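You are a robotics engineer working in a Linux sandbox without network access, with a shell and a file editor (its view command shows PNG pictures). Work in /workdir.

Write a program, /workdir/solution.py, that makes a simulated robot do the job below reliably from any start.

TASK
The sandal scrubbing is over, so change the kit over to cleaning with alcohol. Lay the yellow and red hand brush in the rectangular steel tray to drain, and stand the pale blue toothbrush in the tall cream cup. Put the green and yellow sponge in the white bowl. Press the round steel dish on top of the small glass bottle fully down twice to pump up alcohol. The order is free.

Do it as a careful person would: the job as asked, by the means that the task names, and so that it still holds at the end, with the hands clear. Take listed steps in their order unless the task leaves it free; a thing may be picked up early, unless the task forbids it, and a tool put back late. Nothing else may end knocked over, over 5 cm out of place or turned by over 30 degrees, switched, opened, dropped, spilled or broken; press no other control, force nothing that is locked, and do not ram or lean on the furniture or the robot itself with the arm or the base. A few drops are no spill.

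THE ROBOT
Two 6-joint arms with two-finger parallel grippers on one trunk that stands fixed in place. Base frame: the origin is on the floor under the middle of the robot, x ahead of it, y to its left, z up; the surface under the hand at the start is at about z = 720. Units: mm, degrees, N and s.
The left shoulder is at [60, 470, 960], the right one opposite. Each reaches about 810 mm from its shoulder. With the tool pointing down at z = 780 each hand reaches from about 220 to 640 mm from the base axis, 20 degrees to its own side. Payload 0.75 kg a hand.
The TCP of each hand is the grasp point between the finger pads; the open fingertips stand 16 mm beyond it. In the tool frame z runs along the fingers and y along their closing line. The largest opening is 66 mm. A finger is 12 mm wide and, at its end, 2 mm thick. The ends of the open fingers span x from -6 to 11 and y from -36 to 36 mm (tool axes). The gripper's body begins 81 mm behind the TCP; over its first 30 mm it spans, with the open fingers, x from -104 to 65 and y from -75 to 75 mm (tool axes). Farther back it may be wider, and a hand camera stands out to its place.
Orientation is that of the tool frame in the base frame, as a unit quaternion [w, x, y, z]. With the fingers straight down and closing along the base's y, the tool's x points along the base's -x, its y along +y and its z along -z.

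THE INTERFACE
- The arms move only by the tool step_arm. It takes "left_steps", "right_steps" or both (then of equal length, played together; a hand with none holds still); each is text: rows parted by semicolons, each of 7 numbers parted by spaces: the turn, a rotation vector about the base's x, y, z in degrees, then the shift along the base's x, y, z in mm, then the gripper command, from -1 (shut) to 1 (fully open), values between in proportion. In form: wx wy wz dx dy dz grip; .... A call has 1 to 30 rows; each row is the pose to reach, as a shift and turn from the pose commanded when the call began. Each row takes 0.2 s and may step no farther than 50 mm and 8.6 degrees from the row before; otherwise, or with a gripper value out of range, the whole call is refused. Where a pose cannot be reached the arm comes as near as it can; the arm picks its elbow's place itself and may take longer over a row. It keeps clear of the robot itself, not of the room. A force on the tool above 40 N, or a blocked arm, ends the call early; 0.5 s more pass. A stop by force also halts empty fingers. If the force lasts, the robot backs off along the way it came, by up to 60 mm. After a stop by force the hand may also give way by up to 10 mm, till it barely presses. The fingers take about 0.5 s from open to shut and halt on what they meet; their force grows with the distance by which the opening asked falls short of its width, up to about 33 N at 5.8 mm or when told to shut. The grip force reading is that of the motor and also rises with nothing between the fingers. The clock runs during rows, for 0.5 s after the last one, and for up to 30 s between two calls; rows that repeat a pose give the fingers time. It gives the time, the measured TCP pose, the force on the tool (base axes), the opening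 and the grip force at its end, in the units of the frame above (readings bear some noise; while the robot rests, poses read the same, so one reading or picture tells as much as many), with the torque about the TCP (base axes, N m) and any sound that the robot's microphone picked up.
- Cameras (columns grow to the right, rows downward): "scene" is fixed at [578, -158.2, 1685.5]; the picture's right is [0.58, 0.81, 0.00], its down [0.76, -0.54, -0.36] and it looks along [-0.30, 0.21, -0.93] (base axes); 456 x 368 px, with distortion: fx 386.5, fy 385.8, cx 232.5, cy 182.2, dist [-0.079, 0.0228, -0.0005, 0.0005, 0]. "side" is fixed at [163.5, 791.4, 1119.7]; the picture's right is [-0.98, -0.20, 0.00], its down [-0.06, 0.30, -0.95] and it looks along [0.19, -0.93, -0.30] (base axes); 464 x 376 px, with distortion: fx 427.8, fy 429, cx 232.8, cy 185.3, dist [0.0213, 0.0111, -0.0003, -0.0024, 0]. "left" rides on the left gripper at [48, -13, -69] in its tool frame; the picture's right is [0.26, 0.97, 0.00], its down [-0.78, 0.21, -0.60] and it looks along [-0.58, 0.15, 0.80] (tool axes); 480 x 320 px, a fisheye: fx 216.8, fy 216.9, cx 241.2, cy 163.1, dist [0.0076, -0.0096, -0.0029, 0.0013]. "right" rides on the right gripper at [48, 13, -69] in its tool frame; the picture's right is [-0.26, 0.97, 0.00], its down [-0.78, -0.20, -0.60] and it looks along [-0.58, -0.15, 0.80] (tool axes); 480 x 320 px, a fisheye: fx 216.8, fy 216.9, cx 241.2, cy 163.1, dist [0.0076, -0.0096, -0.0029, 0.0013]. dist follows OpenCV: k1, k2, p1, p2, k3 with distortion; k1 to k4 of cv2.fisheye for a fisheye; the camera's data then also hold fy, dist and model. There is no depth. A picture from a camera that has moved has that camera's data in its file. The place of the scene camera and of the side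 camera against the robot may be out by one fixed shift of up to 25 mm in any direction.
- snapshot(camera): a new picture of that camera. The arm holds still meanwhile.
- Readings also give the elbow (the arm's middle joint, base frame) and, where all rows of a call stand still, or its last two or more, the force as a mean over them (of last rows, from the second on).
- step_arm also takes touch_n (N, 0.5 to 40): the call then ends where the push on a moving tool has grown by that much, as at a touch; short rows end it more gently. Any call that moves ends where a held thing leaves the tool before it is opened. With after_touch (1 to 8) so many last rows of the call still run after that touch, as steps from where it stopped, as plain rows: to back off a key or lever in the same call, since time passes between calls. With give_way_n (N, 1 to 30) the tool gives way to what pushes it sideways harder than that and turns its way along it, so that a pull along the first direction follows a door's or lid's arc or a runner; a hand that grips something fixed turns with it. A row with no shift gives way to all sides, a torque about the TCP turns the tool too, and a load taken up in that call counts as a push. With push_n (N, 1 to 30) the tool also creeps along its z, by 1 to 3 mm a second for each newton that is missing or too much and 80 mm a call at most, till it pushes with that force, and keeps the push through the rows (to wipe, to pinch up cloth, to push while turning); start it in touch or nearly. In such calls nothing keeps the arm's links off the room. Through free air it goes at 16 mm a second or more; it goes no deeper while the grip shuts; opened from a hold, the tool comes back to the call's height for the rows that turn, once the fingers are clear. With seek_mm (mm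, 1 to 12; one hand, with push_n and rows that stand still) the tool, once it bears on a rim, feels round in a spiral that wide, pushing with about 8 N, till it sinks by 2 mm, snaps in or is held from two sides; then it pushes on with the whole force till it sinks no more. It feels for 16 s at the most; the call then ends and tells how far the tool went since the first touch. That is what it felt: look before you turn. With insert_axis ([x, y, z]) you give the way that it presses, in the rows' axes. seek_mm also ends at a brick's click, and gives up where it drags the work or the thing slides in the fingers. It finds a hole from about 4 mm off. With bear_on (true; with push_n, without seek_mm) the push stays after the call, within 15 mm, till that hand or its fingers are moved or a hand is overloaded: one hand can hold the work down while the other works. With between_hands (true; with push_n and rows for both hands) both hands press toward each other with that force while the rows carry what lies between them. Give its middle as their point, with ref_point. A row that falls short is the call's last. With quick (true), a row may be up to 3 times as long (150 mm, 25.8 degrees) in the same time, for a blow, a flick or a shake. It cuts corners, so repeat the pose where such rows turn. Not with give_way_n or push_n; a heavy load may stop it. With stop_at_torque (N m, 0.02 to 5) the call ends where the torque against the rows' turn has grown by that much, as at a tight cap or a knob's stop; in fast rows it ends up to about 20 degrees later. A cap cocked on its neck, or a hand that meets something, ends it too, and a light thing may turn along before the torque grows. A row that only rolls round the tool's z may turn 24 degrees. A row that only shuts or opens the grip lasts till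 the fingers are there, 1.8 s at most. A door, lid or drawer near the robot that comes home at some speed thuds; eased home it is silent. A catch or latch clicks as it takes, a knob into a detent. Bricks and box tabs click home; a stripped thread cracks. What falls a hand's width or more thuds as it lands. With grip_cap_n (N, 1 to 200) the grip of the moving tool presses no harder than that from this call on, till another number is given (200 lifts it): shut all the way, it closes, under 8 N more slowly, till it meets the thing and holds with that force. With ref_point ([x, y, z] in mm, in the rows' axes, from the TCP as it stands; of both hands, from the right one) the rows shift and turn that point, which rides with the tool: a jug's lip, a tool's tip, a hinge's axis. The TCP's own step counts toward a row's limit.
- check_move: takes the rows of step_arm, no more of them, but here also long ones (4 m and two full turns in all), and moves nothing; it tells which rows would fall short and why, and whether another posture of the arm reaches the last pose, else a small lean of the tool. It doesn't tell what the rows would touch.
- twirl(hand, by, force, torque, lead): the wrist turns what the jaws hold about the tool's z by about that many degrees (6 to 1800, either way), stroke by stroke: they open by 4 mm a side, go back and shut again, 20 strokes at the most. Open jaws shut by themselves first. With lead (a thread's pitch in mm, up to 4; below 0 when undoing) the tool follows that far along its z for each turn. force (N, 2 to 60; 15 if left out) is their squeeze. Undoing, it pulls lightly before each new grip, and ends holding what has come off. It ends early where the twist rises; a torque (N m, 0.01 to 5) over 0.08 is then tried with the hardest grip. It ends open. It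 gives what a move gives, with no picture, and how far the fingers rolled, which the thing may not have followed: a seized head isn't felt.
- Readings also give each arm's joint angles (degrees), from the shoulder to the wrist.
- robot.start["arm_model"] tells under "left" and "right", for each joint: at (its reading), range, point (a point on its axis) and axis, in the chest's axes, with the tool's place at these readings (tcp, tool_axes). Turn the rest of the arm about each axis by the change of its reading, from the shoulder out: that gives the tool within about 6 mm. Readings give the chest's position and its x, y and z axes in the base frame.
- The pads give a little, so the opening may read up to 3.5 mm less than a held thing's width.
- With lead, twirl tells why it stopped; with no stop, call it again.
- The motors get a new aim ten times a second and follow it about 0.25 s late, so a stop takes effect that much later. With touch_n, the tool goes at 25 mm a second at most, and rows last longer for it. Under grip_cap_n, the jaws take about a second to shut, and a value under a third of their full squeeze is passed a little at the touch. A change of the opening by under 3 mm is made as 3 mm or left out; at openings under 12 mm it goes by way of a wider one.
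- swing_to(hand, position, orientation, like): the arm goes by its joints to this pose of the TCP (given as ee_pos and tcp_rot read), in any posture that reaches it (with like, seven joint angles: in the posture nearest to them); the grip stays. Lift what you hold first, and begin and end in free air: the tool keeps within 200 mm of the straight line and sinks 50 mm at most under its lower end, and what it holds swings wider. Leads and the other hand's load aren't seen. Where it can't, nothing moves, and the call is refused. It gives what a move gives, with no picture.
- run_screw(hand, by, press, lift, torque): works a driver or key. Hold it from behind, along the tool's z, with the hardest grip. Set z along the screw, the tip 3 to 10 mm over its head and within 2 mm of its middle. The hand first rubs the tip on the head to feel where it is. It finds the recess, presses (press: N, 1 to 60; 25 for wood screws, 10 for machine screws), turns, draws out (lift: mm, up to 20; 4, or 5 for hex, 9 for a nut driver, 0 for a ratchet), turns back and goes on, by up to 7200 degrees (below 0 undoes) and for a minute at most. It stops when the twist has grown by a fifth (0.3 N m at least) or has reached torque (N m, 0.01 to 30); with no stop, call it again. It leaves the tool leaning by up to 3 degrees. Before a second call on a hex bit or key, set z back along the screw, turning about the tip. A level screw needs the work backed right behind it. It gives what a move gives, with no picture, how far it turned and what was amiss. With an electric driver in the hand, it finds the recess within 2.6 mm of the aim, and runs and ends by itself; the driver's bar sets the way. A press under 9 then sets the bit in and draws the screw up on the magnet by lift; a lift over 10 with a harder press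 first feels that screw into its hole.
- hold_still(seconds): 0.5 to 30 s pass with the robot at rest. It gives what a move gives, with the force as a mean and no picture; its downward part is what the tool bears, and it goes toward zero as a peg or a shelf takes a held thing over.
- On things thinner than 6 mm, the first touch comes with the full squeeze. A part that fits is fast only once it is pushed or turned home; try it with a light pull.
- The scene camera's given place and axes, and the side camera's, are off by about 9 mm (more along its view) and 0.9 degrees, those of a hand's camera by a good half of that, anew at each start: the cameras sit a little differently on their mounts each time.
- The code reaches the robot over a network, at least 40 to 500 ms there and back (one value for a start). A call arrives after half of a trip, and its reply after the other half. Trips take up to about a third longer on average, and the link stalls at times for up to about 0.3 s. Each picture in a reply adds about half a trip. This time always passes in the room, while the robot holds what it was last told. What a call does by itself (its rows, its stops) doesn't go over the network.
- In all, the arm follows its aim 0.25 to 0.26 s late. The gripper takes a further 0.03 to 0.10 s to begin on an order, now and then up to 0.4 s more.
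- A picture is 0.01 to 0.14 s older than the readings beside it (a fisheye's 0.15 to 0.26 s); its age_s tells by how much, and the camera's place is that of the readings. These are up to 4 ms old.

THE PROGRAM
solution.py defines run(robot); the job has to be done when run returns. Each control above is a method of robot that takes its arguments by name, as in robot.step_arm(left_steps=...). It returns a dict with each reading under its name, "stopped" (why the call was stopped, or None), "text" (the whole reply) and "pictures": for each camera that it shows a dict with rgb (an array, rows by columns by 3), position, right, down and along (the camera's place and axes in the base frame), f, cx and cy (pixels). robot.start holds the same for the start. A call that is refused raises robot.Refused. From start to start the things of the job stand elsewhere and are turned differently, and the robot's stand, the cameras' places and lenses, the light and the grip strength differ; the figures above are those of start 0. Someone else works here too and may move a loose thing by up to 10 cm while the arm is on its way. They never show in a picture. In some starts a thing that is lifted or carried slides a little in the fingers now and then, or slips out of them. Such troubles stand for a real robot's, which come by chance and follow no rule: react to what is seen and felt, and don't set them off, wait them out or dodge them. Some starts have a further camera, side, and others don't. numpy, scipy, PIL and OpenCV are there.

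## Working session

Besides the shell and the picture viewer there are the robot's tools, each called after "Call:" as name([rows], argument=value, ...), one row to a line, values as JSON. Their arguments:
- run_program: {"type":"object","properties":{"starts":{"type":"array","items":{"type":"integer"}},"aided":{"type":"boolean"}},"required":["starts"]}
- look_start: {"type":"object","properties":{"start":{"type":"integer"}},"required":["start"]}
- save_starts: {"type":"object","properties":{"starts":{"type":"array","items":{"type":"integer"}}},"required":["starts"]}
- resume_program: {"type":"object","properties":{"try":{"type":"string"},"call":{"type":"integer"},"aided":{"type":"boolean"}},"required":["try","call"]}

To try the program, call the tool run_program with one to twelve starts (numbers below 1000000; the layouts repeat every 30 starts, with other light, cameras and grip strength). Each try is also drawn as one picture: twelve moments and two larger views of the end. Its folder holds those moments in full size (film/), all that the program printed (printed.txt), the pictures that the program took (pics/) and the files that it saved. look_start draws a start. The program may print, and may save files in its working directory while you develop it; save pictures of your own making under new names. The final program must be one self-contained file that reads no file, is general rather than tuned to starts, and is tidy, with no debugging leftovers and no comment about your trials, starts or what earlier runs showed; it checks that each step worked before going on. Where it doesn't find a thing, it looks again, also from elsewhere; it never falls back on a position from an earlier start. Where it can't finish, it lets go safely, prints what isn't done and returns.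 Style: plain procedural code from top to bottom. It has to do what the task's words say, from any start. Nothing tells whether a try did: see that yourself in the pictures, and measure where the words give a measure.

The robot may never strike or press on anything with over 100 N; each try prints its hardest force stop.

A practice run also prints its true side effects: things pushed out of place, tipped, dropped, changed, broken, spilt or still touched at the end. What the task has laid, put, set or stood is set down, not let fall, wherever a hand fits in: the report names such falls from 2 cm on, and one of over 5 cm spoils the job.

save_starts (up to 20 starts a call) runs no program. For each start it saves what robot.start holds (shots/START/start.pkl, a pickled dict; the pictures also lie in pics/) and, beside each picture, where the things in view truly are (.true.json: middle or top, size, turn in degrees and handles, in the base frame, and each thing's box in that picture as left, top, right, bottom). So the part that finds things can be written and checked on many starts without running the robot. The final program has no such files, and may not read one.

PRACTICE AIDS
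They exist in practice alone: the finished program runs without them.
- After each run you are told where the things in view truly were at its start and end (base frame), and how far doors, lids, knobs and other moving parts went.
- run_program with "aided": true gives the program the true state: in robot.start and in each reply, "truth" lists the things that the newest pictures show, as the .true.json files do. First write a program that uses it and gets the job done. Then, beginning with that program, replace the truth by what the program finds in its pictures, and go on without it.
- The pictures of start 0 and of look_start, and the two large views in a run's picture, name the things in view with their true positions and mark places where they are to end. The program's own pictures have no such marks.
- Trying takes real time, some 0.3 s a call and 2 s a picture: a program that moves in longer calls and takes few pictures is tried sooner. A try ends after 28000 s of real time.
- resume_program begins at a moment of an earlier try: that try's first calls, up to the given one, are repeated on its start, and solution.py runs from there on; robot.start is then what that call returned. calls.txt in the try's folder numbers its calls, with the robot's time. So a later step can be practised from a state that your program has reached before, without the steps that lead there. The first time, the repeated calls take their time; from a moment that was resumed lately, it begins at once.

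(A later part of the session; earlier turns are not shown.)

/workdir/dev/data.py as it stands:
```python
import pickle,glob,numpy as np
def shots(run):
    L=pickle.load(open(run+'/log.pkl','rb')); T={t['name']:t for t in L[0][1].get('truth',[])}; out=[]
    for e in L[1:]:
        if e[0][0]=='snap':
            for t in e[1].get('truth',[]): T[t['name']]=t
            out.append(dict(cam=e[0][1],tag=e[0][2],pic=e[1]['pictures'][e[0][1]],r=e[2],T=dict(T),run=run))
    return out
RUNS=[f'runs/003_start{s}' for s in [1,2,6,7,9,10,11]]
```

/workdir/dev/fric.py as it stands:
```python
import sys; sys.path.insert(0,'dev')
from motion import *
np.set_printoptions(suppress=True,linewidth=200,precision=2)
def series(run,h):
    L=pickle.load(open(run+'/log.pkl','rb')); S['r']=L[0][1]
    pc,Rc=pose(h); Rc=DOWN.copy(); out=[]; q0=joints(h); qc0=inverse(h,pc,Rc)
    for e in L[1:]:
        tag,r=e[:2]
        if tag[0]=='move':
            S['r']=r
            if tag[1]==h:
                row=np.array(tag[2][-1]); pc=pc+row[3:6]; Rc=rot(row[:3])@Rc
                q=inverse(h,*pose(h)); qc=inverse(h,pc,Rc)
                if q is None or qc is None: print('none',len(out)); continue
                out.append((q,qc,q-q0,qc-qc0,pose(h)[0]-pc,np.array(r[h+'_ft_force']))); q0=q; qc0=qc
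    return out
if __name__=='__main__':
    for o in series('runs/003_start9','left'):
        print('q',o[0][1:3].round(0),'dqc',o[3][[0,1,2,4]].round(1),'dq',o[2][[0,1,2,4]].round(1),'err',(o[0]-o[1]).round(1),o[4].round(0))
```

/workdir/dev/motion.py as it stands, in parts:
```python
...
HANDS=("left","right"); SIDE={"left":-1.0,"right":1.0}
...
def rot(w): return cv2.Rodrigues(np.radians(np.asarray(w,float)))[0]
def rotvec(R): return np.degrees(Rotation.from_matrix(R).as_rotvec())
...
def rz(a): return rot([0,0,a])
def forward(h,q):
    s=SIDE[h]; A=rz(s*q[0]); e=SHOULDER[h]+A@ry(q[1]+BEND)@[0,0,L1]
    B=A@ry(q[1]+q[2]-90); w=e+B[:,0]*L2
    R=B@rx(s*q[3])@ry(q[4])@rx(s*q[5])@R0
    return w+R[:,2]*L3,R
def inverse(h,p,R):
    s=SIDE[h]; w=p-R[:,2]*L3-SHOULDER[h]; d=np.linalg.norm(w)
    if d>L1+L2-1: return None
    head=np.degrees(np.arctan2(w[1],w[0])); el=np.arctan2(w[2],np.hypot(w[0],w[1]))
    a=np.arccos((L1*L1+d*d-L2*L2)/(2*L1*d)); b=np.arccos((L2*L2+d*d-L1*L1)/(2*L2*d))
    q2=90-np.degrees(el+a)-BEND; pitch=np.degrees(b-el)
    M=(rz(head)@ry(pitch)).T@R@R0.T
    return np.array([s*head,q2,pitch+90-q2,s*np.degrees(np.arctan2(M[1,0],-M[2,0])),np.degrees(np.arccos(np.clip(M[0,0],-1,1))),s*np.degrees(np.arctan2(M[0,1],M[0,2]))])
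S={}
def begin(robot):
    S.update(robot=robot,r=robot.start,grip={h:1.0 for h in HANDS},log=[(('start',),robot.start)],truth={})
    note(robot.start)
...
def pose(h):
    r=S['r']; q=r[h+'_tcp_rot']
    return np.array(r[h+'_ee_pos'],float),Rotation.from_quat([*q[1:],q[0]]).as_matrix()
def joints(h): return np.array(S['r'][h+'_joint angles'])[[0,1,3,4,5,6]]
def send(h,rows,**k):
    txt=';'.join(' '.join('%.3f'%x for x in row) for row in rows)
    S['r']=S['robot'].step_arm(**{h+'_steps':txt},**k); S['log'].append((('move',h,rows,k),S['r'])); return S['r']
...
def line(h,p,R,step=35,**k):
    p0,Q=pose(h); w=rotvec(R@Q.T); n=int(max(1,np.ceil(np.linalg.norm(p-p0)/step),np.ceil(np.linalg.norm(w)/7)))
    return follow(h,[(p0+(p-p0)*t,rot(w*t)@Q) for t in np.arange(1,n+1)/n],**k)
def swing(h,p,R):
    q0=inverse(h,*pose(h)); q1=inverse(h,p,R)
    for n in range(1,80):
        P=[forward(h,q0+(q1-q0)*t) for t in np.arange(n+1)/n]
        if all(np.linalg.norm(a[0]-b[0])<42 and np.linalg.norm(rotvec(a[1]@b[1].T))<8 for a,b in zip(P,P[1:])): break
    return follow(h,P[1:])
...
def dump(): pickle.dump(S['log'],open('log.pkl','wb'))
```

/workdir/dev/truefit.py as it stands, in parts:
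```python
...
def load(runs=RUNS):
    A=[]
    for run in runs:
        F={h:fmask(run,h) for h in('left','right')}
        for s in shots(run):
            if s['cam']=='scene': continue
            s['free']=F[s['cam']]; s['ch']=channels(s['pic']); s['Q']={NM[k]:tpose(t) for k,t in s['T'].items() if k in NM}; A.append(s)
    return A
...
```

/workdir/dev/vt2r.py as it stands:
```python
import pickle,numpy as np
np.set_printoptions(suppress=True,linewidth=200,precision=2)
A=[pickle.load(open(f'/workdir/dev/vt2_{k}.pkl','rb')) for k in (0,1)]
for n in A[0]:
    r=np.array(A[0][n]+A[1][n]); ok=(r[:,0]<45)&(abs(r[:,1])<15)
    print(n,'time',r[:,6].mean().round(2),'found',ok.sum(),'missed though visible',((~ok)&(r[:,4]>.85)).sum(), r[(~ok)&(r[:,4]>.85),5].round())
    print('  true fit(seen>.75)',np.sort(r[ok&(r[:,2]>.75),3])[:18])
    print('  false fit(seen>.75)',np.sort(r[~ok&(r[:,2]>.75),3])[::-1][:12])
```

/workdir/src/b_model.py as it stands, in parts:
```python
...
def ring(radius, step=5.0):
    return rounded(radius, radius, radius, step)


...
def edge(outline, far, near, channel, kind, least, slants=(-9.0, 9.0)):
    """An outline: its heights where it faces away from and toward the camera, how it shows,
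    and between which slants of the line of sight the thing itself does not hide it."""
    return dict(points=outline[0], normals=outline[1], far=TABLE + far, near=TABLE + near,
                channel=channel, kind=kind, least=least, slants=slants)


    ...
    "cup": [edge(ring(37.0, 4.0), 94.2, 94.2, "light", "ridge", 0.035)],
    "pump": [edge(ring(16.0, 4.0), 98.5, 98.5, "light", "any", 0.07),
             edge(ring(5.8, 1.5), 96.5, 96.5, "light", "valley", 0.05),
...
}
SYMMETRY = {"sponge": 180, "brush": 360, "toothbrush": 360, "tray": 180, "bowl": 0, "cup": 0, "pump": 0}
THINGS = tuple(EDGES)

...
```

```bash
cd /workdir && python3 - <<'EOF'
s=open('src/b_model.py').read()
a=s.index('    "pump": [edge(ring(16.0, 4.0)'); b=s.index('}\nSYMMETRY')
s=s[:a]+'''    "pump": [edge(ring(7.2, 2.5), 96, 96, "light", "fall", 0.06),
             edge(ring(16.3, 3.0), 99.5, 99.5, "light", "any", 0.06, (-9, 0.05)),
             edge(ring(19.0, 3.0), 79, 79, "light", "rise", 0.15, (0, 9)),
             edge(ring(21.6, 3.0), 68, 68, "teal", "fall", 0.018, (-0.05, 9))],
'''+s[b:]
open('src/b_model.py','w').write(s)
EOF
export OMP_NUM_THREADS=1; python3 dev/vtest2.py 0 >/dev/null & python3 dev/vtest2.py 1 >/dev/null; wait; python3 dev/vt2r.py | tail -12
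cat > dev/fric2.py <<'EOF'
import sys; sys.path.insert(0,'dev')
from fric import *
from data import RUNS
for run in RUNS[:5]:
  for h in HANDS:
    O=series(run,h); E=np.array([o[1]-o[0] for o in O]); D=np.array([o[2] for o in O])
    f=lambda j,s:(lambda x:'%5.2f/%.2f'%(np.median(x),np.std(x)) if len(x) else '    -     ')(E[s*D[:,j]>3,j])
    print(run[-3:],h[0],' | '.join(f(j,1)+' '+f(j,-1) for j in range(6)))
EOF
python3 dev/fric2.py; python3 dev/fric.py | head -40
```

```text
tray time 0.77 found 25 missed though visible 0 []
  true fit(seen>.75) [0.62 0.63 0.76 0.82 0.82 0.85 0.87 0.87 0.87 0.88 0.89 0.93 0.93 0.94 0.96 0.96 0.97 0.98]
  false fit(seen>.75) [0.53 0.44 0.42 0.42 0.33 0.32 0.31 0.26]
bowl time 0.87 found 23 missed though visible 0 []
  true fit(seen>.75) [0.79 0.79 0.81 0.84 0.84 0.85 0.88 0.88]
  false fit(seen>.75) [0.26 0.26 0.25 0.24 0.22 0.21 0.19]
cup time 0.24 found 19 missed though visible 0 []
  true fit(seen>.75) [0.91 0.93 0.97 1.   1.  ]
  false fit(seen>.75) [0.36 0.36 0.33 0.31 0.29 0.28]
pump time 1.05 found 20 missed though visible 1 [448.]
  true fit(seen>.75) [0.57 0.59 0.59 0.61 0.62 0.65 0.66 0.67 0.67 0.68 0.69 0.7  0.72 0.73 0.74]
  false fit(seen>.75) [0.47 0.45 0.43 0.42 0.4  0.39 0.38 0.37 0.35 0.33 0.33 0.31]
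rt1 l  0.19/0.17 -0.21/0.43 |  0.77/1.15 -1.11/0.73 |  1.16/0.75  0.45/1.89 | -0.21/0.06  0.07/0.00 | -1.47/0.71 -1.41/0.50 |  0.10/0.37 -0.29/0.52
rt1 r -0.04/0.17  0.15/0.36 |  0.69/0.32 -0.76/0.25 |  0.59/0.37 -0.61/0.71 |  0.19/0.19  0.31/0.00 | -0.30/0.48 -1.22/0.32 |  0.15/0.38  0.11/0.46
rt2 l  0.30/0.05 -0.31/0.26 |  0.41/0.71 -1.59/0.62 |  1.33/0.75  0.48/0.63 | -0.07/0.30 -0.27/0.00 | -1.11/0.38 -1.79/0.47 |  0.29/0.27 -0.28/0.33
rt2 r  0.09/0.12  0.01/0.22 |  0.96/0.62 -1.73/0.29 |  1.19/0.47  0.08/1.06 |  0.24/0.11 -0.48/0.00 | -0.74/0.54 -1.54/0.62 |  0.28/0.44 -0.09/0.32
rt6 l  0.25/0.08  0.23/0.28 |  0.81/0.51 -1.40/0.80 |  0.37/0.60 -0.59/1.03 |  0.14/0.03 -0.34/0.00 | -0.28/0.72 -1.16/0.61 |  0.21/0.08 -0.10/0.29
rt6 r  0.10/0.19 -0.21/0.19 |  0.34/0.77 -1.25/0.29 |  1.36/0.75  0.86/0.82 |  0.07/0.11  0.74/0.00 | -1.19/0.34 -1.66/0.46 | -0.11/0.24 -0.26/0.22
rt7 l  0.24/0.14  0.11/0.25 |  0.55/0.67 -0.84/0.52 |  0.76/0.58 -0.21/0.62 |  0.23/0.24 -0.50/0.09 | -0.77/0.41 -1.31/0.42 |  0.24/0.38 -0.11/0.38
rt7 r  0.12/0.02 -0.01/0.08 |  0.04/0.94 -1.33/0.37 |  1.55/0.89  0.73/0.81 |  0.21/0.12  0.22/0.00 | -1.35/0.27 -2.11/0.77 |  0.59/0.37 -0.08/0.10
none 19
rt9 l  0.13/0.33  0.09/0.76 |  0.26/1.03 -1.22/0.40 |  1.26/1.05  0.14/0.77 |  0.35/0.09 -0.66/0.00 | -1.12/0.53 -1.54/0.81 |  0.73/1.94  0.23/2.00
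none 22
rt9 r  0.23/0.04 -0.19/0.41 |  0.56/0.52 -1.62/0.61 |  0.72/0.70  0.15/1.03 |  0.08/0.06 -0.40/0.00 | -0.40/0.92 -1.37/0.78 |  0.33/6.89 -0.04/7.38
none 19
q [-21. 113.] dqc [-33.3 -36.6  31.9   4.2] dq [-33.  -36.   30.9   4.6] err [ 0.2  1.2 -1.8  0.1  1.3  0.2] [ 4. -2.  4.]
q [ 5. 87.] dqc [ 20.1  27.4 -27.   12.4] dq [ 19.9  25.9 -25.6  11.7] err [-0.1 -0.4 -0.4 -0.3  0.5  0.1] [-0.  2.  4.]
q [32. 47.] dqc [ 18.   27.2 -40.6  11.1] dq [ 17.9  27.4 -40.3  10.9] err [-0.1 -0.2 -0.1 -0.4  0.4 -0.1] [1. 3. 2.]
q [  7. 101.] dqc [  2.7 -26.6  55.9 -42.7] dq [  2.5 -24.7  54.6 -41.1] err [-0.4  1.7 -1.4  0.7  2.  -0.2] [ 0.  0. -5.]
q [  5. 103.] dqc [ 0.  -2.2  1.8 -2.3] dq [ 0.  -2.4  1.9 -2.5] err [-0.4  1.5 -1.2  0.9  1.8 -0.7] [-0. -0. -4.]
q [  5. 103.] dqc [-0.   0.1 -0.1  0.2] dq [-0.  -0.1  0.1  0. ] err [-0.4  1.3 -1.   0.5  1.6 -0.7] [ 1.  1. -4.]
q [  5. 103.] dqc [ 1.6  1.3 -1.7  2.2] dq [ 1.7 -0.1 -0.4  1.3] err [-0.3 -0.1  0.3  0.3  0.7 -0.7] [-1.  4. -1.]
q [ 13. 111.] dqc [ -0.8   9.2   9.1 -18.5] dq [ -0.5   8.2   8.3 -17.6] err [-0.  -1.1 -0.5  0.1  1.6 -0.2] [-0.  0. 10.]
q [ 14. 112.] dqc [-0.3  1.1  0.7 -0.9] dq [-0.3  1.1  0.8 -1.2] err [ 0.  -1.2 -0.4  0.3  1.3 -0.5] [-1. -1.  9.]
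q [ 14. 112.] dqc [-0.1 -0.  -0.1  0.3] dq [-0.1  0.1 -0.  -0. ] err [ 0.  -1.1 -0.3  0.5  1.  -0.7] [-1. -1.  8.]
q [  7. 104.] dqc [ 0.  -9.1 -8.9 18.2] dq [-0.1 -6.8 -8.3 17.7] err [-0.1  1.2  0.3  0.7  0.6 -0.7] [ -3.   2. -10.]
q [-18. 126.] dqc [-23.7 -24.7  23.6  -0.1] dq [-23.2 -25.3  22.    0.6] err [ 0.4  0.6 -1.3  0.1  1.3 -0.2] [ 1. -2.  3.]
q [-18. 128.] dqc [-1.7  0.3  2.3 -1.8] dq [-1.8 -0.1  2.5 -1.6] err [ 0.2  0.3 -1.1 -0.3  1.6  0.4] [ 0. -0.  4.]
q [-18. 128.] dqc [ 0.2  0.3 -0.1 -0.3] dq [-0.1 -0.   0.1 -0.2] err [ 0.  -0.1 -0.8 -0.2  1.6  0.2] [-1.  1.  4.]
q [-14. 124.] dqc [ 0.6  4.4 -4.1  2.2] dq [ 0.2  4.4 -4.1  2.8] err [-0.3 -0.2 -0.8  0.4  2.2 -0. ] [-3.  2.  5.]
q [ -4. 135.] dqc [  0.4  10.8  11.4 -24.1] dq [  0.2   9.7  10.7 -23. ] err [-0.5 -1.3 -1.4  0.6  3.3 -0.9] [ 1.  1. 11.]
q [ -3. 136.] dqc [ 0.2  0.8  0.8 -0.9] dq [ 0.5  0.8  1.2 -1.7] err [-0.2 -1.3 -1.   0.2  2.5 -0.3] [ 1.  0. 10.]
q [ -3. 136.] dqc [-0.3 -0.1 -0.3  0.8] dq [-0.1  0.   0.   0.4] err [-0.1 -1.2 -0.6  0.1  2.2 -0.1] [-1.  1.  8.]
q [-13. 126.] dqc [ -0.2 -12.  -10.6  22.5] dq [ -0.   -9.7 -10.4  22. ] err [ 0.1  1.2 -0.4 -0.1  1.7  0.2] [-3.  2. -3.]
q [51. 31.] dqc [ 39.4  63.5 -95.   30.9] dq [ 38.6  64.2 -94.6  30.5] err [-0.8  1.9 -0.  -0.5  1.3 -4.1] [  7.   8. -19.]
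q [49. 33.] dqc [ 0.1 -2.5  0.9 -0.7] dq [ 0.2 -2.9  1.8 -1.4] err [-0.7  1.5  0.9 -0.5  0.5 -4. ] [  6.   7. -20.]
q [43. 42.] dqc [-0.5 -5.   9.  -4.6] dq [-0.3 -5.1  8.6 -4.5] err [-0.5  1.5  0.6 -0.2  0.7 -4.1] [  3.   6. -17.]
q [43. 59.] dqc [ -0.7   1.5  17.1 -18.2] dq [ -0.4  -0.8  17.4 -18.1] err [-0.2 -0.8  0.9 -1.   0.8 -3.3] [2. 7. 3.]
q [45. 58.] dqc [-0.3  3.2 -2.2  0.8] dq [-0.3  2.8 -0.9  0.1] err [-0.3 -1.3  2.2 -0.8  0.1 -2.9] [ 1. 10.  1.]
q [46. 56.] dqc [ 0.   0.5 -1.3  0.6] dq [-0.   0.7 -1.7  1. ] err [-0.3 -1.1  1.8 -0.6  0.5 -3.2] [1. 9. 2.]
q [46. 41.] dqc [  0.1  -2.1 -15.2  17.2] dq [ -0.    0.3 -15.7  17.2] err [-0.4  1.2  1.3 -0.6  0.6 -3.6] [  3.   8. -19.]
q [47. 32.] dqc [-25.4   1.1  -6.    5.7] dq [-25.4   0.5  -9.    7.1] err [-0.4  0.6 -1.7 -0.9  1.9 -3.4] [3. 7. 3.]
q [47. 34.] dqc [ 0.1  1.   2.2 -1.4] dq [-0.1  0.7  2.  -1.3] err [-0.6  0.2 -1.8 -0.4  2.  -3.8] [3. 7. 7.]
q [48. 34.] dqc [ 0.3  0.3  0.3 -0.2] dq [ 0.   0.3  0.7 -0.6] err [-0.9  0.3 -1.4 -0.2  1.6 -3.8] [4. 8. 5.]
q [48. 34.] dqc [ 2.1  0.4 -1.1 -0.1] dq [ 2.2  0.3 -0.6 -0.1] err [-0.8  0.2 -0.8 -0.4  1.7 -4.2] [3. 9. 2.]
q [48. 52.] dqc [ -0.1   0.8  17.2 -18.5] dq [ -0.   -0.1  17.7 -18.7] err [-0.7 -0.6 -0.3 -0.6  1.5 -3.9] [4. 9. 8.]
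q [48. 53.] dqc [-0.1  0.6 -0.  -0.1] dq [ 0.   0.2  1.  -1.2] err [-0.6 -1.1  0.6 -0.9  0.4 -3.6] [4. 9. 7.]
q [49. 52.] dqc [-0.1  0.4 -0.9  1.1] dq [-0.   0.7 -0.3  1. ] err [-0.5 -0.9  1.2 -0.8  0.4 -3.3] [ 1. 10.  2.]
q [49. 32.] dqc [ -0.1  -0.5 -19.2  19. ] dq [ -0.1   0.4 -20.6  19.7] err [-0.6  0.  -0.1 -0.5  1.1 -3.4] [2. 8. 0.]
q [-20. 111.] dqc [-30.5 -70.9  82.1  -8.6] dq [-31.5 -69.   79.7  -8.5] err [-1.6  2.  -2.5  0.1  1.3 -4.6] [9. 5. 5.]
```

```bash
cd /workdir && cat > dev/fric3.py <<'EOF'
import sys; sys.path.insert(0,'dev')
from motion import *
from data import RUNS
import matplotlib
EOF
cat > dev/fric3.py <<'EOF'
import sys; sys.path.insert(0,'dev')
from motion import *
from data import RUNS
np.set_printoptions(suppress=True,linewidth=200,precision=2)
def jac(h,q):
    p,R=forward(h,q); J=[]
    for d in np.eye(6)*.01:
        p2,R2=forward(h,q+d); J.append(np.r_[(p2-p)/1000/np.radians(.01),rotvec(R2@R.T)/.01])
    return np.array(J).T
def series(run,h):
    L=pickle.load(open(run+'/log.pkl','rb')); S['r']=L[0][1]
    pc,Rc=pose(h); out=[]; q0=joints(h)
    for e in L[1:]:
        tag,r=e[:2]
        if tag[0]=='move':
            S['r']=r
            if tag[1]==h:
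                row=np.array(tag[2][-1]); pc=pc+row[3:6]; Rc=rot(row[:3])@Rc
                q=inverse(h,*pose(h)); qc=inverse(h,pc,Rc)
                if q is None or qc is None: break
                tau=-jac(h,q).T@np.r_[r[h+'_ft_force'],r[h+'_moment']]
                out.append(np.r_[q,qc-q,q-q0,tau]); q0=q
    return np.array(out)
import cv2
img=np.full((600,1800,3),255,np.uint8)
for run in RUNS:
  for h in HANDS:
    O=series(run,h); f=lambda j,s:(lambda x:'%5.2f/%.2f'%(np.median(x),np.std(x)) if len(x) else '    -     ')(O[s*O[:,12+j]>2,18+j])
    print(run[-3:],h[0],' | '.join(f(j,1)+' '+f(j,-1) for j in range(6)), np.array([np.polyfit(O[:,18+j],O[:,6+j],1)[0] for j in range(6)]))
    if run==RUNS[1] or run==RUNS[4]:
      for j in range(6):
        sc=[40,20,30,300,300,600][j]
        for o in O:
            cv2.circle(img,(int(150+300*j+o[18+j]*sc),int(150+300*(h=='left')-o[6+j]*50)),3,(0,0,255) if o[12+j]>1 else (255,0,0) if o[12+j]<-1 else (0,160,0),-1 if run==RUNS[1] else 1)
for j in range(6):
    for k in (0,1): cv2.drawMarker(img,(150+300*j,150+300*k),(0,0,0),0,280)
cv2.imwrite('view/a.png',img)
EOF
python3 dev/fric3.py
```

```text
rt1 l  0.07/0.57 -0.17/0.48 | -1.07/2.49  0.04/2.16 |  5.15/1.80 -5.22/2.26 |  0.18/0.10  0.01/0.07 | -2.36/2.99  3.60/2.63 |  0.02/0.02 -0.04/0.03 [ 0.14 -0.07  0.08 -0.2  -0.04 -0.26]
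rt1 r -0.20/0.39 -0.19/0.15 |  0.39/2.52 -0.78/1.90 |  3.42/1.46 -3.99/1.87 |  0.38/0.06 -0.10/0.00 | -1.31/1.72  1.26/1.60 |  0.01/0.01 -0.02/0.02 [ 0.24  0.13  0.14 -0.49 -0.1   6.91]
rt2 l -0.18/0.48 -0.25/0.16 | -1.63/1.86  0.20/1.75 |  3.63/1.36 -4.75/1.86 |  0.02/0.30  0.05/0.19 | -0.86/2.45  2.36/1.73 | -0.00/0.01 -0.03/0.03 [ 0.57  0.1   0.14 -1.25 -0.1   2.41]
rt2 r -0.40/0.04 -0.22/0.13 | -0.97/2.41  0.22/1.38 |  4.15/1.41 -5.19/1.77 |  0.25/0.38 -0.12/0.13 | -2.22/2.40  2.70/2.79 |  0.02/0.02 -0.03/0.03 [ 0.68  0.07  0.16  0.28 -0.15 -1.85]
rt6 l -0.11/0.36 -0.20/0.08 | -0.69/1.46  0.01/2.03 |  3.47/2.45 -4.17/1.70 |  0.37/0.23 -0.05/0.06 | -2.14/2.25  1.57/2.36 |  0.00/0.02 -0.02/0.02 [ 0.58  0.04  0.09 -1.04 -0.04 -1.84]
rt6 r -0.33/0.26 -0.02/0.07 | -0.16/1.84 -0.05/1.34 |  4.19/2.49 -4.98/1.90 |  0.14/0.15 -0.09/0.00 | -0.90/3.30  1.69/2.13 | -0.01/0.02 -0.03/0.02 [ 0.16  0.08  0.18  0.43 -0.22 -7.86]
rt7 l  0.04/0.41 -0.19/0.25 | -0.64/1.96  0.09/1.80 |  3.94/1.22 -3.35/1.81 |  0.36/0.19 -0.21/0.05 |  0.07/2.36  1.24/1.46 |  0.01/0.02 -0.01/0.03 [ 0.75 -0.    0.17 -0.94 -0.14  0.68]
rt7 r -0.36/0.23 -0.01/0.16 | -2.34/2.30  0.05/1.44 |  3.95/1.39 -5.12/3.49 |  0.14/0.17  0.01/0.05 | -2.17/3.20  2.43/2.99 |  0.01/0.03 -0.03/0.03 [ 0.28 -0.02  0.06  0.63 -0.02  2.69]
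rt9 l -0.21/0.64 -0.16/0.01 | -0.95/2.05  0.31/1.43 |  3.93/0.98 -4.30/1.67 |  0.36/0.04  0.09/0.00 | -0.97/2.23  1.75/1.34 |  0.01/0.01 -0.04/0.02 [ 0.46  0.27  0.14  0.41 -0.15 -5.16]
rt9 r -0.28/0.44 -0.13/0.14 |  0.54/2.30 -0.10/1.55 |  4.29/1.29 -4.39/1.83 |  0.26/0.16  0.07/0.14 | -1.99/1.88  1.67/1.75 |  0.02/0.03 -0.03/0.02 [ 0.47  0.23  0.02 -2.85  0.08 -5.93]
t10 l  0.41/0.60 -0.16/0.26 |  2.38/2.68  0.25/2.06 |  4.74/1.75 -5.36/2.03 |  0.41/0.30  0.02/0.00 | -0.32/2.63  2.41/1.94 | -0.01/0.02 -0.03/0.02 [ 0.33  0.06  0.17  0.03 -0.16 -6.88]
t10 r -0.04/0.29 -0.19/0.26 | -2.38/2.11 -1.58/1.58 |  3.88/1.48 -4.13/3.24 |  0.11/0.28  0.08/0.11 |  0.57/2.87  2.33/2.74 |  0.02/0.03 -0.02/0.01 [ 0.02  0.13  0.17  1.31 -0.18  3.22]
t11 l  0.10/0.52 -0.12/0.01 | -1.30/2.12  0.14/1.81 |  4.74/1.34 -4.49/1.70 |  0.20/0.24  0.03/0.07 | -2.30/1.99  2.99/1.47 | -0.01/0.01  0.01/0.03 [ 0.38  0.19  0.1  -0.46 -0.1  -3.48]
t11 r -0.11/0.46 -0.17/0.34 | -0.74/1.96 -0.97/1.63 |  3.76/1.24 -4.47/1.62 |  0.19/0.18 -0.04/0.11 | -0.96/1.79  0.52/1.77 |  0.01/0.03 -0.01/0.02 [ 0.32  0.2   0.16 -0.07 -0.14 -3.06]
```

View /workdir/view/a.png

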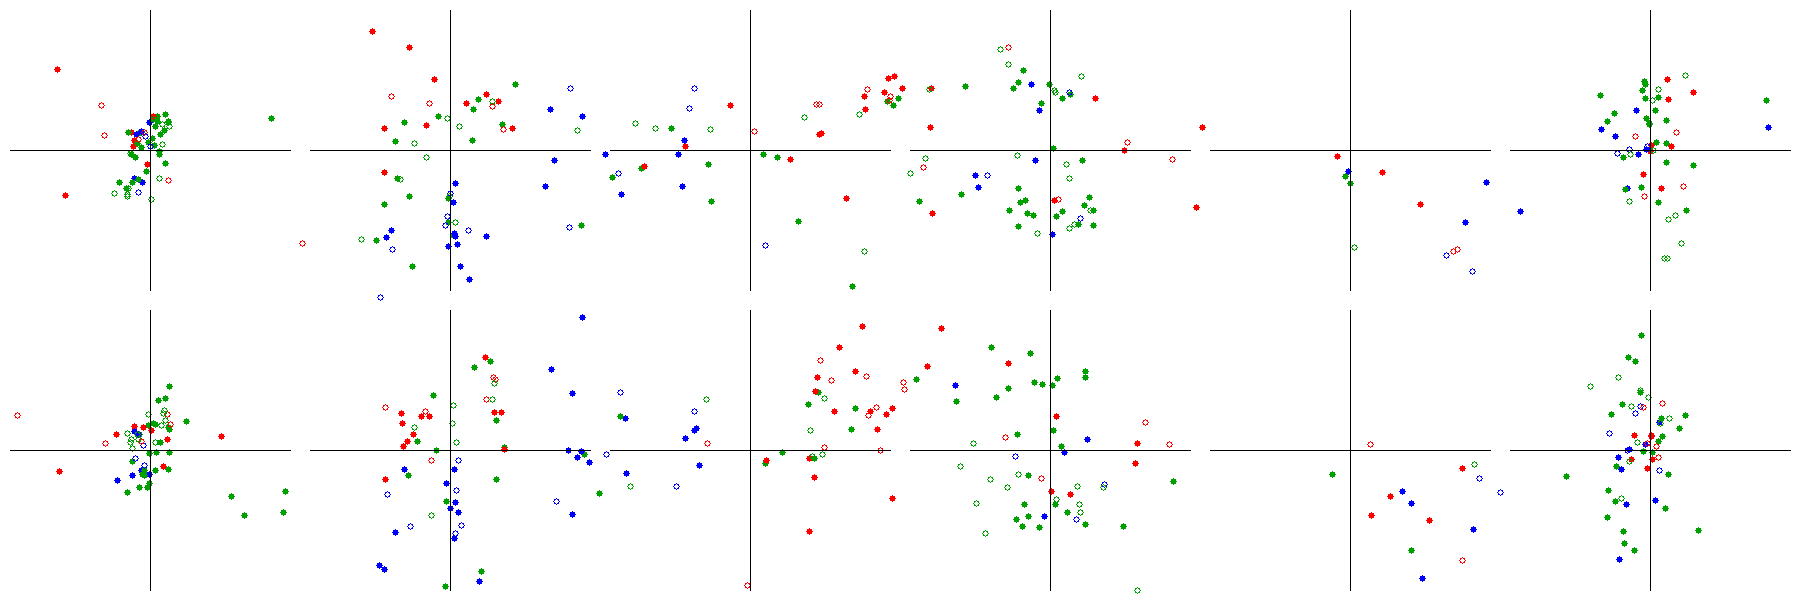

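```bash
cd /workdir && python3 - <<'EOF'
s=open('dev/fric3.py').read()
s=s.replace("tau=-jac(h,q).T@np.r_[r[h+'_ft_force'],r[h+'_moment']]","F=np.array(r[h+'_ft_force']); tau=-jac(h,q).T@np.r_[F,np.array(r[h+'_moment'])+np.cross(-0.2*pose(h)[1][:,2],F)]")
s=s.replace("sc=[40,20,30,300,300,600][j]","sc=[40,20,30,300,300,600][j]")
open('dev/fric3.py','w').write(s)
EOF
python3 dev/fric3.py
```

```text
rt1 l  0.09/0.23 -0.13/0.43 |  1.87/0.16 -3.37/0.88 |  1.53/0.80 -1.23/1.01 |  0.09/0.07 -0.03/0.06 |  0.24/0.17 -0.28/0.03 |  0.02/0.02 -0.04/0.03 [ 0.28  0.42  0.42  1.93  0.71 -0.26]
rt1 r  0.01/0.16 -0.21/0.13 |  1.65/0.45 -2.20/0.47 |  1.58/0.15 -2.15/0.28 |  0.10/0.00 -0.05/0.00 |  0.40/0.03 -0.39/0.05 |  0.01/0.01 -0.02/0.02 [0.35 0.52 0.3  2.37 1.19 6.91]
rt2 l  0.05/0.19 -0.32/0.13 |  1.68/0.33 -2.84/0.67 |  1.45/0.43 -1.70/0.29 |  0.13/0.10 -0.12/0.00 |  0.36/0.04 -0.34/0.10 | -0.00/0.01 -0.03/0.03 [0.78 0.48 0.32 2.47 0.93 2.41]
rt2 r -0.06/0.40 -0.29/0.14 |  1.83/0.32 -2.76/0.56 |  1.54/0.26 -1.77/0.43 |  0.11/0.12 -0.10/0.02 |  0.30/0.04 -0.25/0.04 |  0.02/0.02 -0.03/0.03 [ 0.63  0.53  0.32  4.09  0.93 -1.85]
rt6 l  0.25/0.15 -0.32/0.11 |  1.85/0.49 -3.20/0.89 |  1.30/0.63 -1.51/0.75 |  0.12/0.02 -0.11/0.01 |  0.32/0.05 -0.33/0.14 |  0.00/0.02 -0.02/0.02 [ 0.63  0.43  0.33  1.96  0.59 -1.84]
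rt6 r -0.00/0.13  0.02/0.11 |  1.67/0.47 -2.85/0.49 |  1.43/0.84 -1.48/0.59 |  0.08/0.03 -0.08/0.00 |  0.34/0.04 -0.34/0.03 | -0.01/0.02 -0.03/0.02 [ 0.27  0.44  0.45  2.42  1.35 -7.86]
rt7 l  0.22/0.04 -0.16/0.25 |  1.73/0.31 -2.69/0.52 |  1.51/0.23 -1.85/0.30 |  0.09/0.03 -0.09/0.07 |  0.40/0.05 -0.38/0.04 |  0.01/0.02 -0.01/0.03 [0.94 0.43 0.43 3.91 0.99 0.68]
rt7 r -0.08/0.15 -0.04/0.12 |  1.67/0.41 -3.04/0.70 |  1.26/0.64 -1.15/0.73 |  0.09/0.09 -0.06/0.05 |  0.28/0.17 -0.28/0.05 |  0.01/0.03 -0.03/0.03 [0.42 0.37 0.59 4.57 1.99 2.69]
rt9 l  0.14/0.22 -0.13/0.05 |  1.25/0.12 -2.41/0.47 |  1.72/0.05 -2.14/0.19 |  0.12/0.00 -0.07/0.00 |  0.27/0.07 -0.27/0.01 |  0.01/0.01 -0.04/0.02 [ 0.57  0.5   0.25  5.25  1.33 -5.16]
rt9 r -0.20/0.23 -0.12/0.11 |  1.46/0.27 -3.53/0.61 |  1.50/0.19 -2.05/0.19 |  0.09/0.06 -0.07/0.01 |  0.37/0.04 -0.29/0.03 |  0.02/0.03 -0.03/0.02 [ 0.87  0.41  0.07  5.62  0.14 -5.93]
t10 l  0.34/0.15 -0.20/0.17 |  1.83/0.35 -3.34/0.70 |  1.79/0.27 -2.43/0.37 |  0.14/0.02 -0.10/0.00 |  0.34/0.04 -0.38/0.03 | -0.01/0.02 -0.03/0.02 [ 0.53  0.47  0.4   4.34  1.07 -6.88]
t10 r  0.23/0.12 -0.25/0.22 |  1.82/0.31 -2.62/0.67 |  1.36/0.32 -1.57/0.82 |  0.08/0.04 -0.08/0.02 |  0.38/0.24 -0.39/0.02 |  0.02/0.03 -0.02/0.01 [0.17 0.6  0.3  4.01 1.45 3.22]
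t11 l  0.24/0.12 -0.07/0.10 |  1.91/0.25 -3.27/0.53 |  1.32/0.32 -1.77/0.33 |  0.09/0.02 -0.06/0.02 |  0.38/0.04 -0.39/0.03 | -0.01/0.01  0.01/0.03 [ 0.63  0.44  0.24  5.13  0.59 -3.48]
t11 r -0.03/0.16 -0.22/0.29 |  1.72/0.28 -3.11/0.72 |  1.42/0.18 -2.02/0.32 |  0.14/0.09 -0.08/0.03 |  0.37/0.02 -0.37/0.03 |  0.01/0.03 -0.01/0.02 [ 0.4   0.46  0.33  1.83  1.08 -3.06]
```

View /workdir/view/a.png

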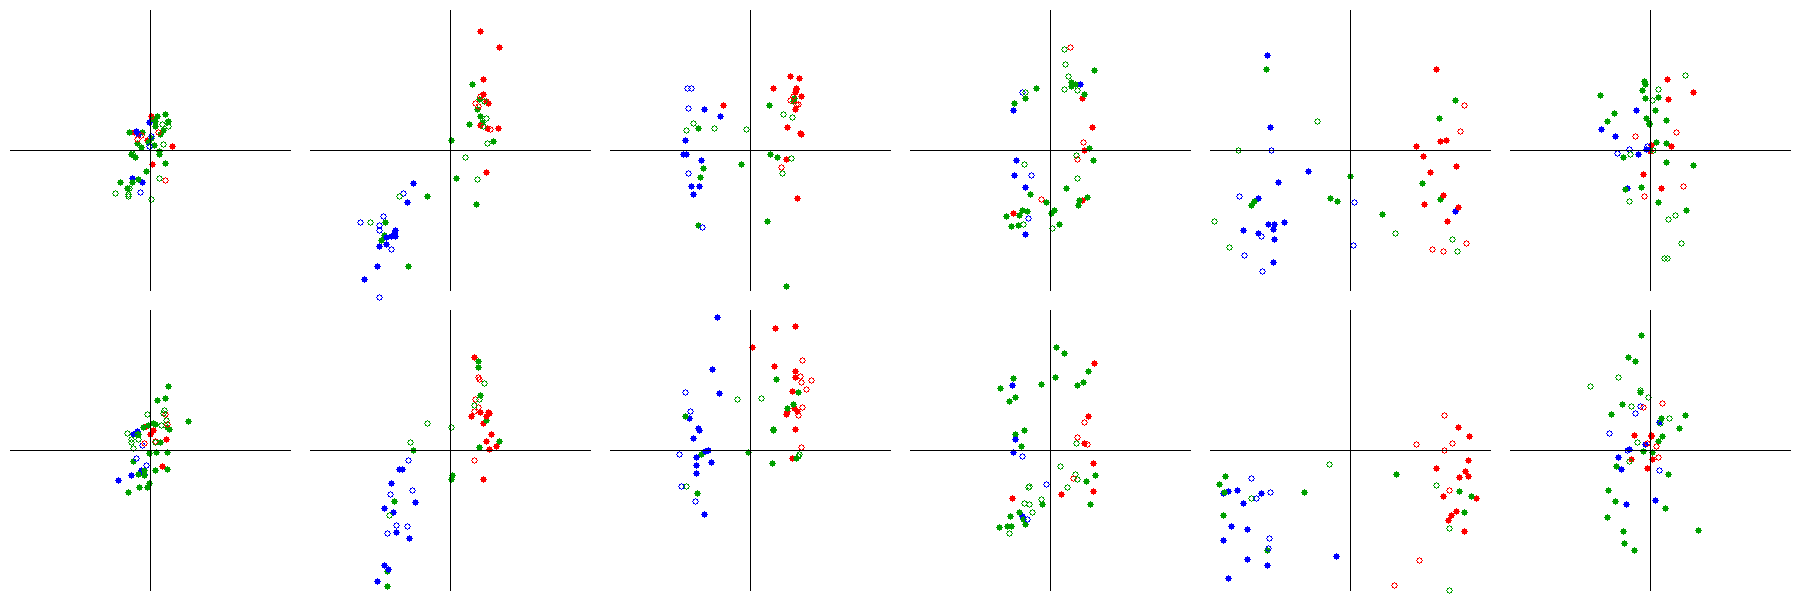

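```bash
cd /workdir && cat > dev/fric4.py <<'EOF'
import sys; sys.path.insert(0,'dev')
s=open('dev/fric3.py').read(); exec(s[:s.index('import cv2\nimg')])
A=[];B=[]
for run in RUNS:
  for h in HANDS:
    O=series(run,h); D=np.diff(O,axis=0); small=(abs(D[:,:6]).max(1)<25)&(O[1:,2]>50)
    A.append(D[small]); B.append(O)
A=np.vstack(A); B=np.vstack(B); print(len(A))
for j in range(6):
    X=np.c_[A[:,18+j],A[:,1],A[:,2],A[:,4]]; c=np.linalg.lstsq(X,A[:,6+j],rcond=None)[0]; print(j,c*[1,100,100,100],'res',np.std(A[:,6+j]-X@c).round(2),'of',np.std(A[:,6+j]).round(2))
for j in (1,2):
  for s in (1,-1):
    b=B[(s*B[:,12+j]>3)]; reach=305.9*np.sin(np.radians(b[:,1]+11.3))+300*np.cos(np.radians(b[:,1]+b[:,2]-90))
    c=np.polyfit(reach,b[:,18+j],1); print(j,s,np.polyval(c,[200,400,600]),np.std(b[:,18+j]-np.polyval(c,reach)))
# small-move behaviour: fraction moved vs commanded beyond play
for j in (0,1,2,4):
    a=A[abs(A[:,j]+A[:,6+j])<3]; print(j); 
    k=np.argsort(a[:,j]+a[:,6+j])[::max(1,len(a)//14)]; print(np.array([a[k,j]+a[k,6+j],a[k,j],a[k,18+j]]))
EOF
python3 dev/fric4.py
```

```text
287
0 [0.2  1.58 0.99 0.89] res 0.21 of 0.22
1 [0.39 5.21 4.94 2.01] res 0.3 of 1.2
2 [ 0.27 -5.13 -4.26 -1.48] res 0.43 of 0.59
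3 [1.14 2.29 3.12 2.92] res 0.24 of 0.28
4 [0.58 6.   6.8  6.32] res 0.4 of 0.48
5 [-0.4  -0.81 -2.12 -2.52] res 0.49 of 0.5
1 1 [0.94 1.61 2.29] 0.2761786184843281
1 -1 [-1.75 -3.16 -4.57] 0.28734013760940585
2 1 [1.81 1.37 0.92] 0.39501238975127845
2 -1 [-2.82 -1.91 -1.01] 0.555278909916591
0
[[-2.2  -0.51 -0.28 -0.18 -0.13 -0.08 -0.04  0.01  0.05  0.11  0.19  0.3   0.45  0.88  1.74]
 [-1.93 -0.38  0.12 -0.13 -0.03 -0.04 -0.05 -0.02 -0.07 -0.03  0.02  0.3   0.46  0.58  1.2 ]
 [ 0.21 -0.22 -0.43 -0.33 -0.28 -0.22 -0.65  0.06  0.18 -0.45  0.84  0.1  -0.28  0.4   0.3 ]]
1
[[-2.97 -2.27 -1.14 -0.55 -0.21 -0.11  0.    0.11  0.24  0.33  0.49  0.72  1.11  1.53  2.53]
 [-2.8  -2.09 -1.74 -0.04 -0.05  0.09 -0.17  0.31 -0.04 -0.04 -0.1   1.15 -0.06  0.09  2.04]
 [ 0.71  0.93 -0.82 -1.97 -0.36 -0.06  0.67 -0.37  0.35  0.87  2.04  0.16  3.24  4.07 -0.07]]
2
[[-2.19 -1.21 -0.92 -0.69 -0.5  -0.36 -0.26 -0.12  0.04  0.2   0.35  0.54  0.92  1.54  2.53]
 [-1.61 -2.51 -0.85 -0.65 -0.06 -0.01 -0.02  0.07  0.   -0.38  0.39  0.53  2.22  1.27  2.39]
 [-3.34  0.16  0.45 -3.66 -3.67 -0.47 -0.68 -1.48 -0.76 -0.09 -0.11  0.14 -0.11  0.6   2.76]]
4
[[-2.94 -1.49 -1.01 -0.75 -0.54 -0.28 -0.2  -0.06  0.01  0.2   0.32  0.42  0.58  0.72  1.13]
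 [-2.84 -2.18 -1.24 -1.22 -0.88 -0.71 -0.75 -0.47 -1.13 -0.37  0.07  0.15  0.48  0.35  0.95]
 [-0.06  0.13 -0.05  0.1   0.35  0.   -0.04 -0.1  -0.07  0.44  0.11  0.8   0.8   0.81  0.56]]
```

```bash
cd /workdir && cat > dev/exp1.py <<'EOF'
def run(robot):
    begin(robot); h='right'
    swing(h,np.array([330,-120,900.]),rz(20)@DOWN); line(h,np.array([330,-120,830.]),rz(20)@DOWN)
    def go(row,n=1): send(h,[[*row,1]]*n)
    for k in range(3): go([0]*6)
    go([0]*6,10)
    for ax,st in ((4,1),(3,1),(5,2)):
        for s in (1,-1):
            for k in range(6):
                r=[0]*6; r[ax]=s*st; go(r)
    for k in range(3): go([0]*6)
    dump()
EOF
cat dev/motion.py dev/exp1.py > solution.py
```

```text
(no output)
```

Call:
run_program(starts=[0], aided=true)

```text
start 0: the program ran to its end; ended at 40 s after 45 calls; force stops 0; side effects: none; picture: runs/004_start0/film.png
truly, at the start (base frame, mm): yellow hand brush middle [343.0, 243.0, 732.0], turned -127.0 degrees; steel dish for used swabs middle [471.0, 271.0, 729.0], turned -97.0 degrees; pale blue toothbrush middle [468.0, 34.0, 727.0], turned -173.0 degrees; cream brush cup middle [484.0, 137.0, 768.0], turned 28.0 degrees; sponge middle [363.0, -76.0, 736.0]; white bowl middle [490.0, -115.0, 750.0], turned 178.0 degrees; steel pump dish middle [380.0, -290.0, 815.0], slid to -0.0 (shut 0.0, open 6.0); steel pump collar middle [380.0, -290.0, 768.0], turned -90.0 degrees; glass pump bottle middle [380.0, -290.0, 760.0], turned -90.0 degrees; nail brush middle [520.0, -300.0, 737.0], turned -90.0 degrees; black right sandal middle [716.0, 60.0, 760.0], turned 136.0 degrees
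truly, at the end (base frame, mm): yellow hand brush middle [343.0, 243.0, 732.0], turned -127.0 degrees; steel dish for used swabs middle [471.0, 271.0, 729.0], turned -97.0 degrees; pale blue toothbrush middle [468.0, 34.0, 727.0], turned -173.0 degrees; cream brush cup middle [484.0, 137.0, 768.0], turned 28.0 degrees; sponge middle [363.0, -76.0, 736.0]; white bowl middle [490.0, -115.0, 750.0], turned 178.0 degrees; steel pump dish middle [380.0, -290.0, 815.0], slid to -0.0 (shut 0.0, open 6.0); steel pump collar middle [380.0, -290.0, 768.0], turned -90.0 degrees; glass pump bottle middle [380.0, -290.0, 760.0], turned -90.0 degrees; nail brush middle [520.0, -300.0, 737.0], turned -90.0 degrees; black right sandal middle [716.0, 60.0, 760.0], turned 136.0 degrees
truly, parts that move: steel pump dish slides from 0 (shut) to 6 (open) mm: -0 at the start, -0 to -0 on the way, -0 at the end
```

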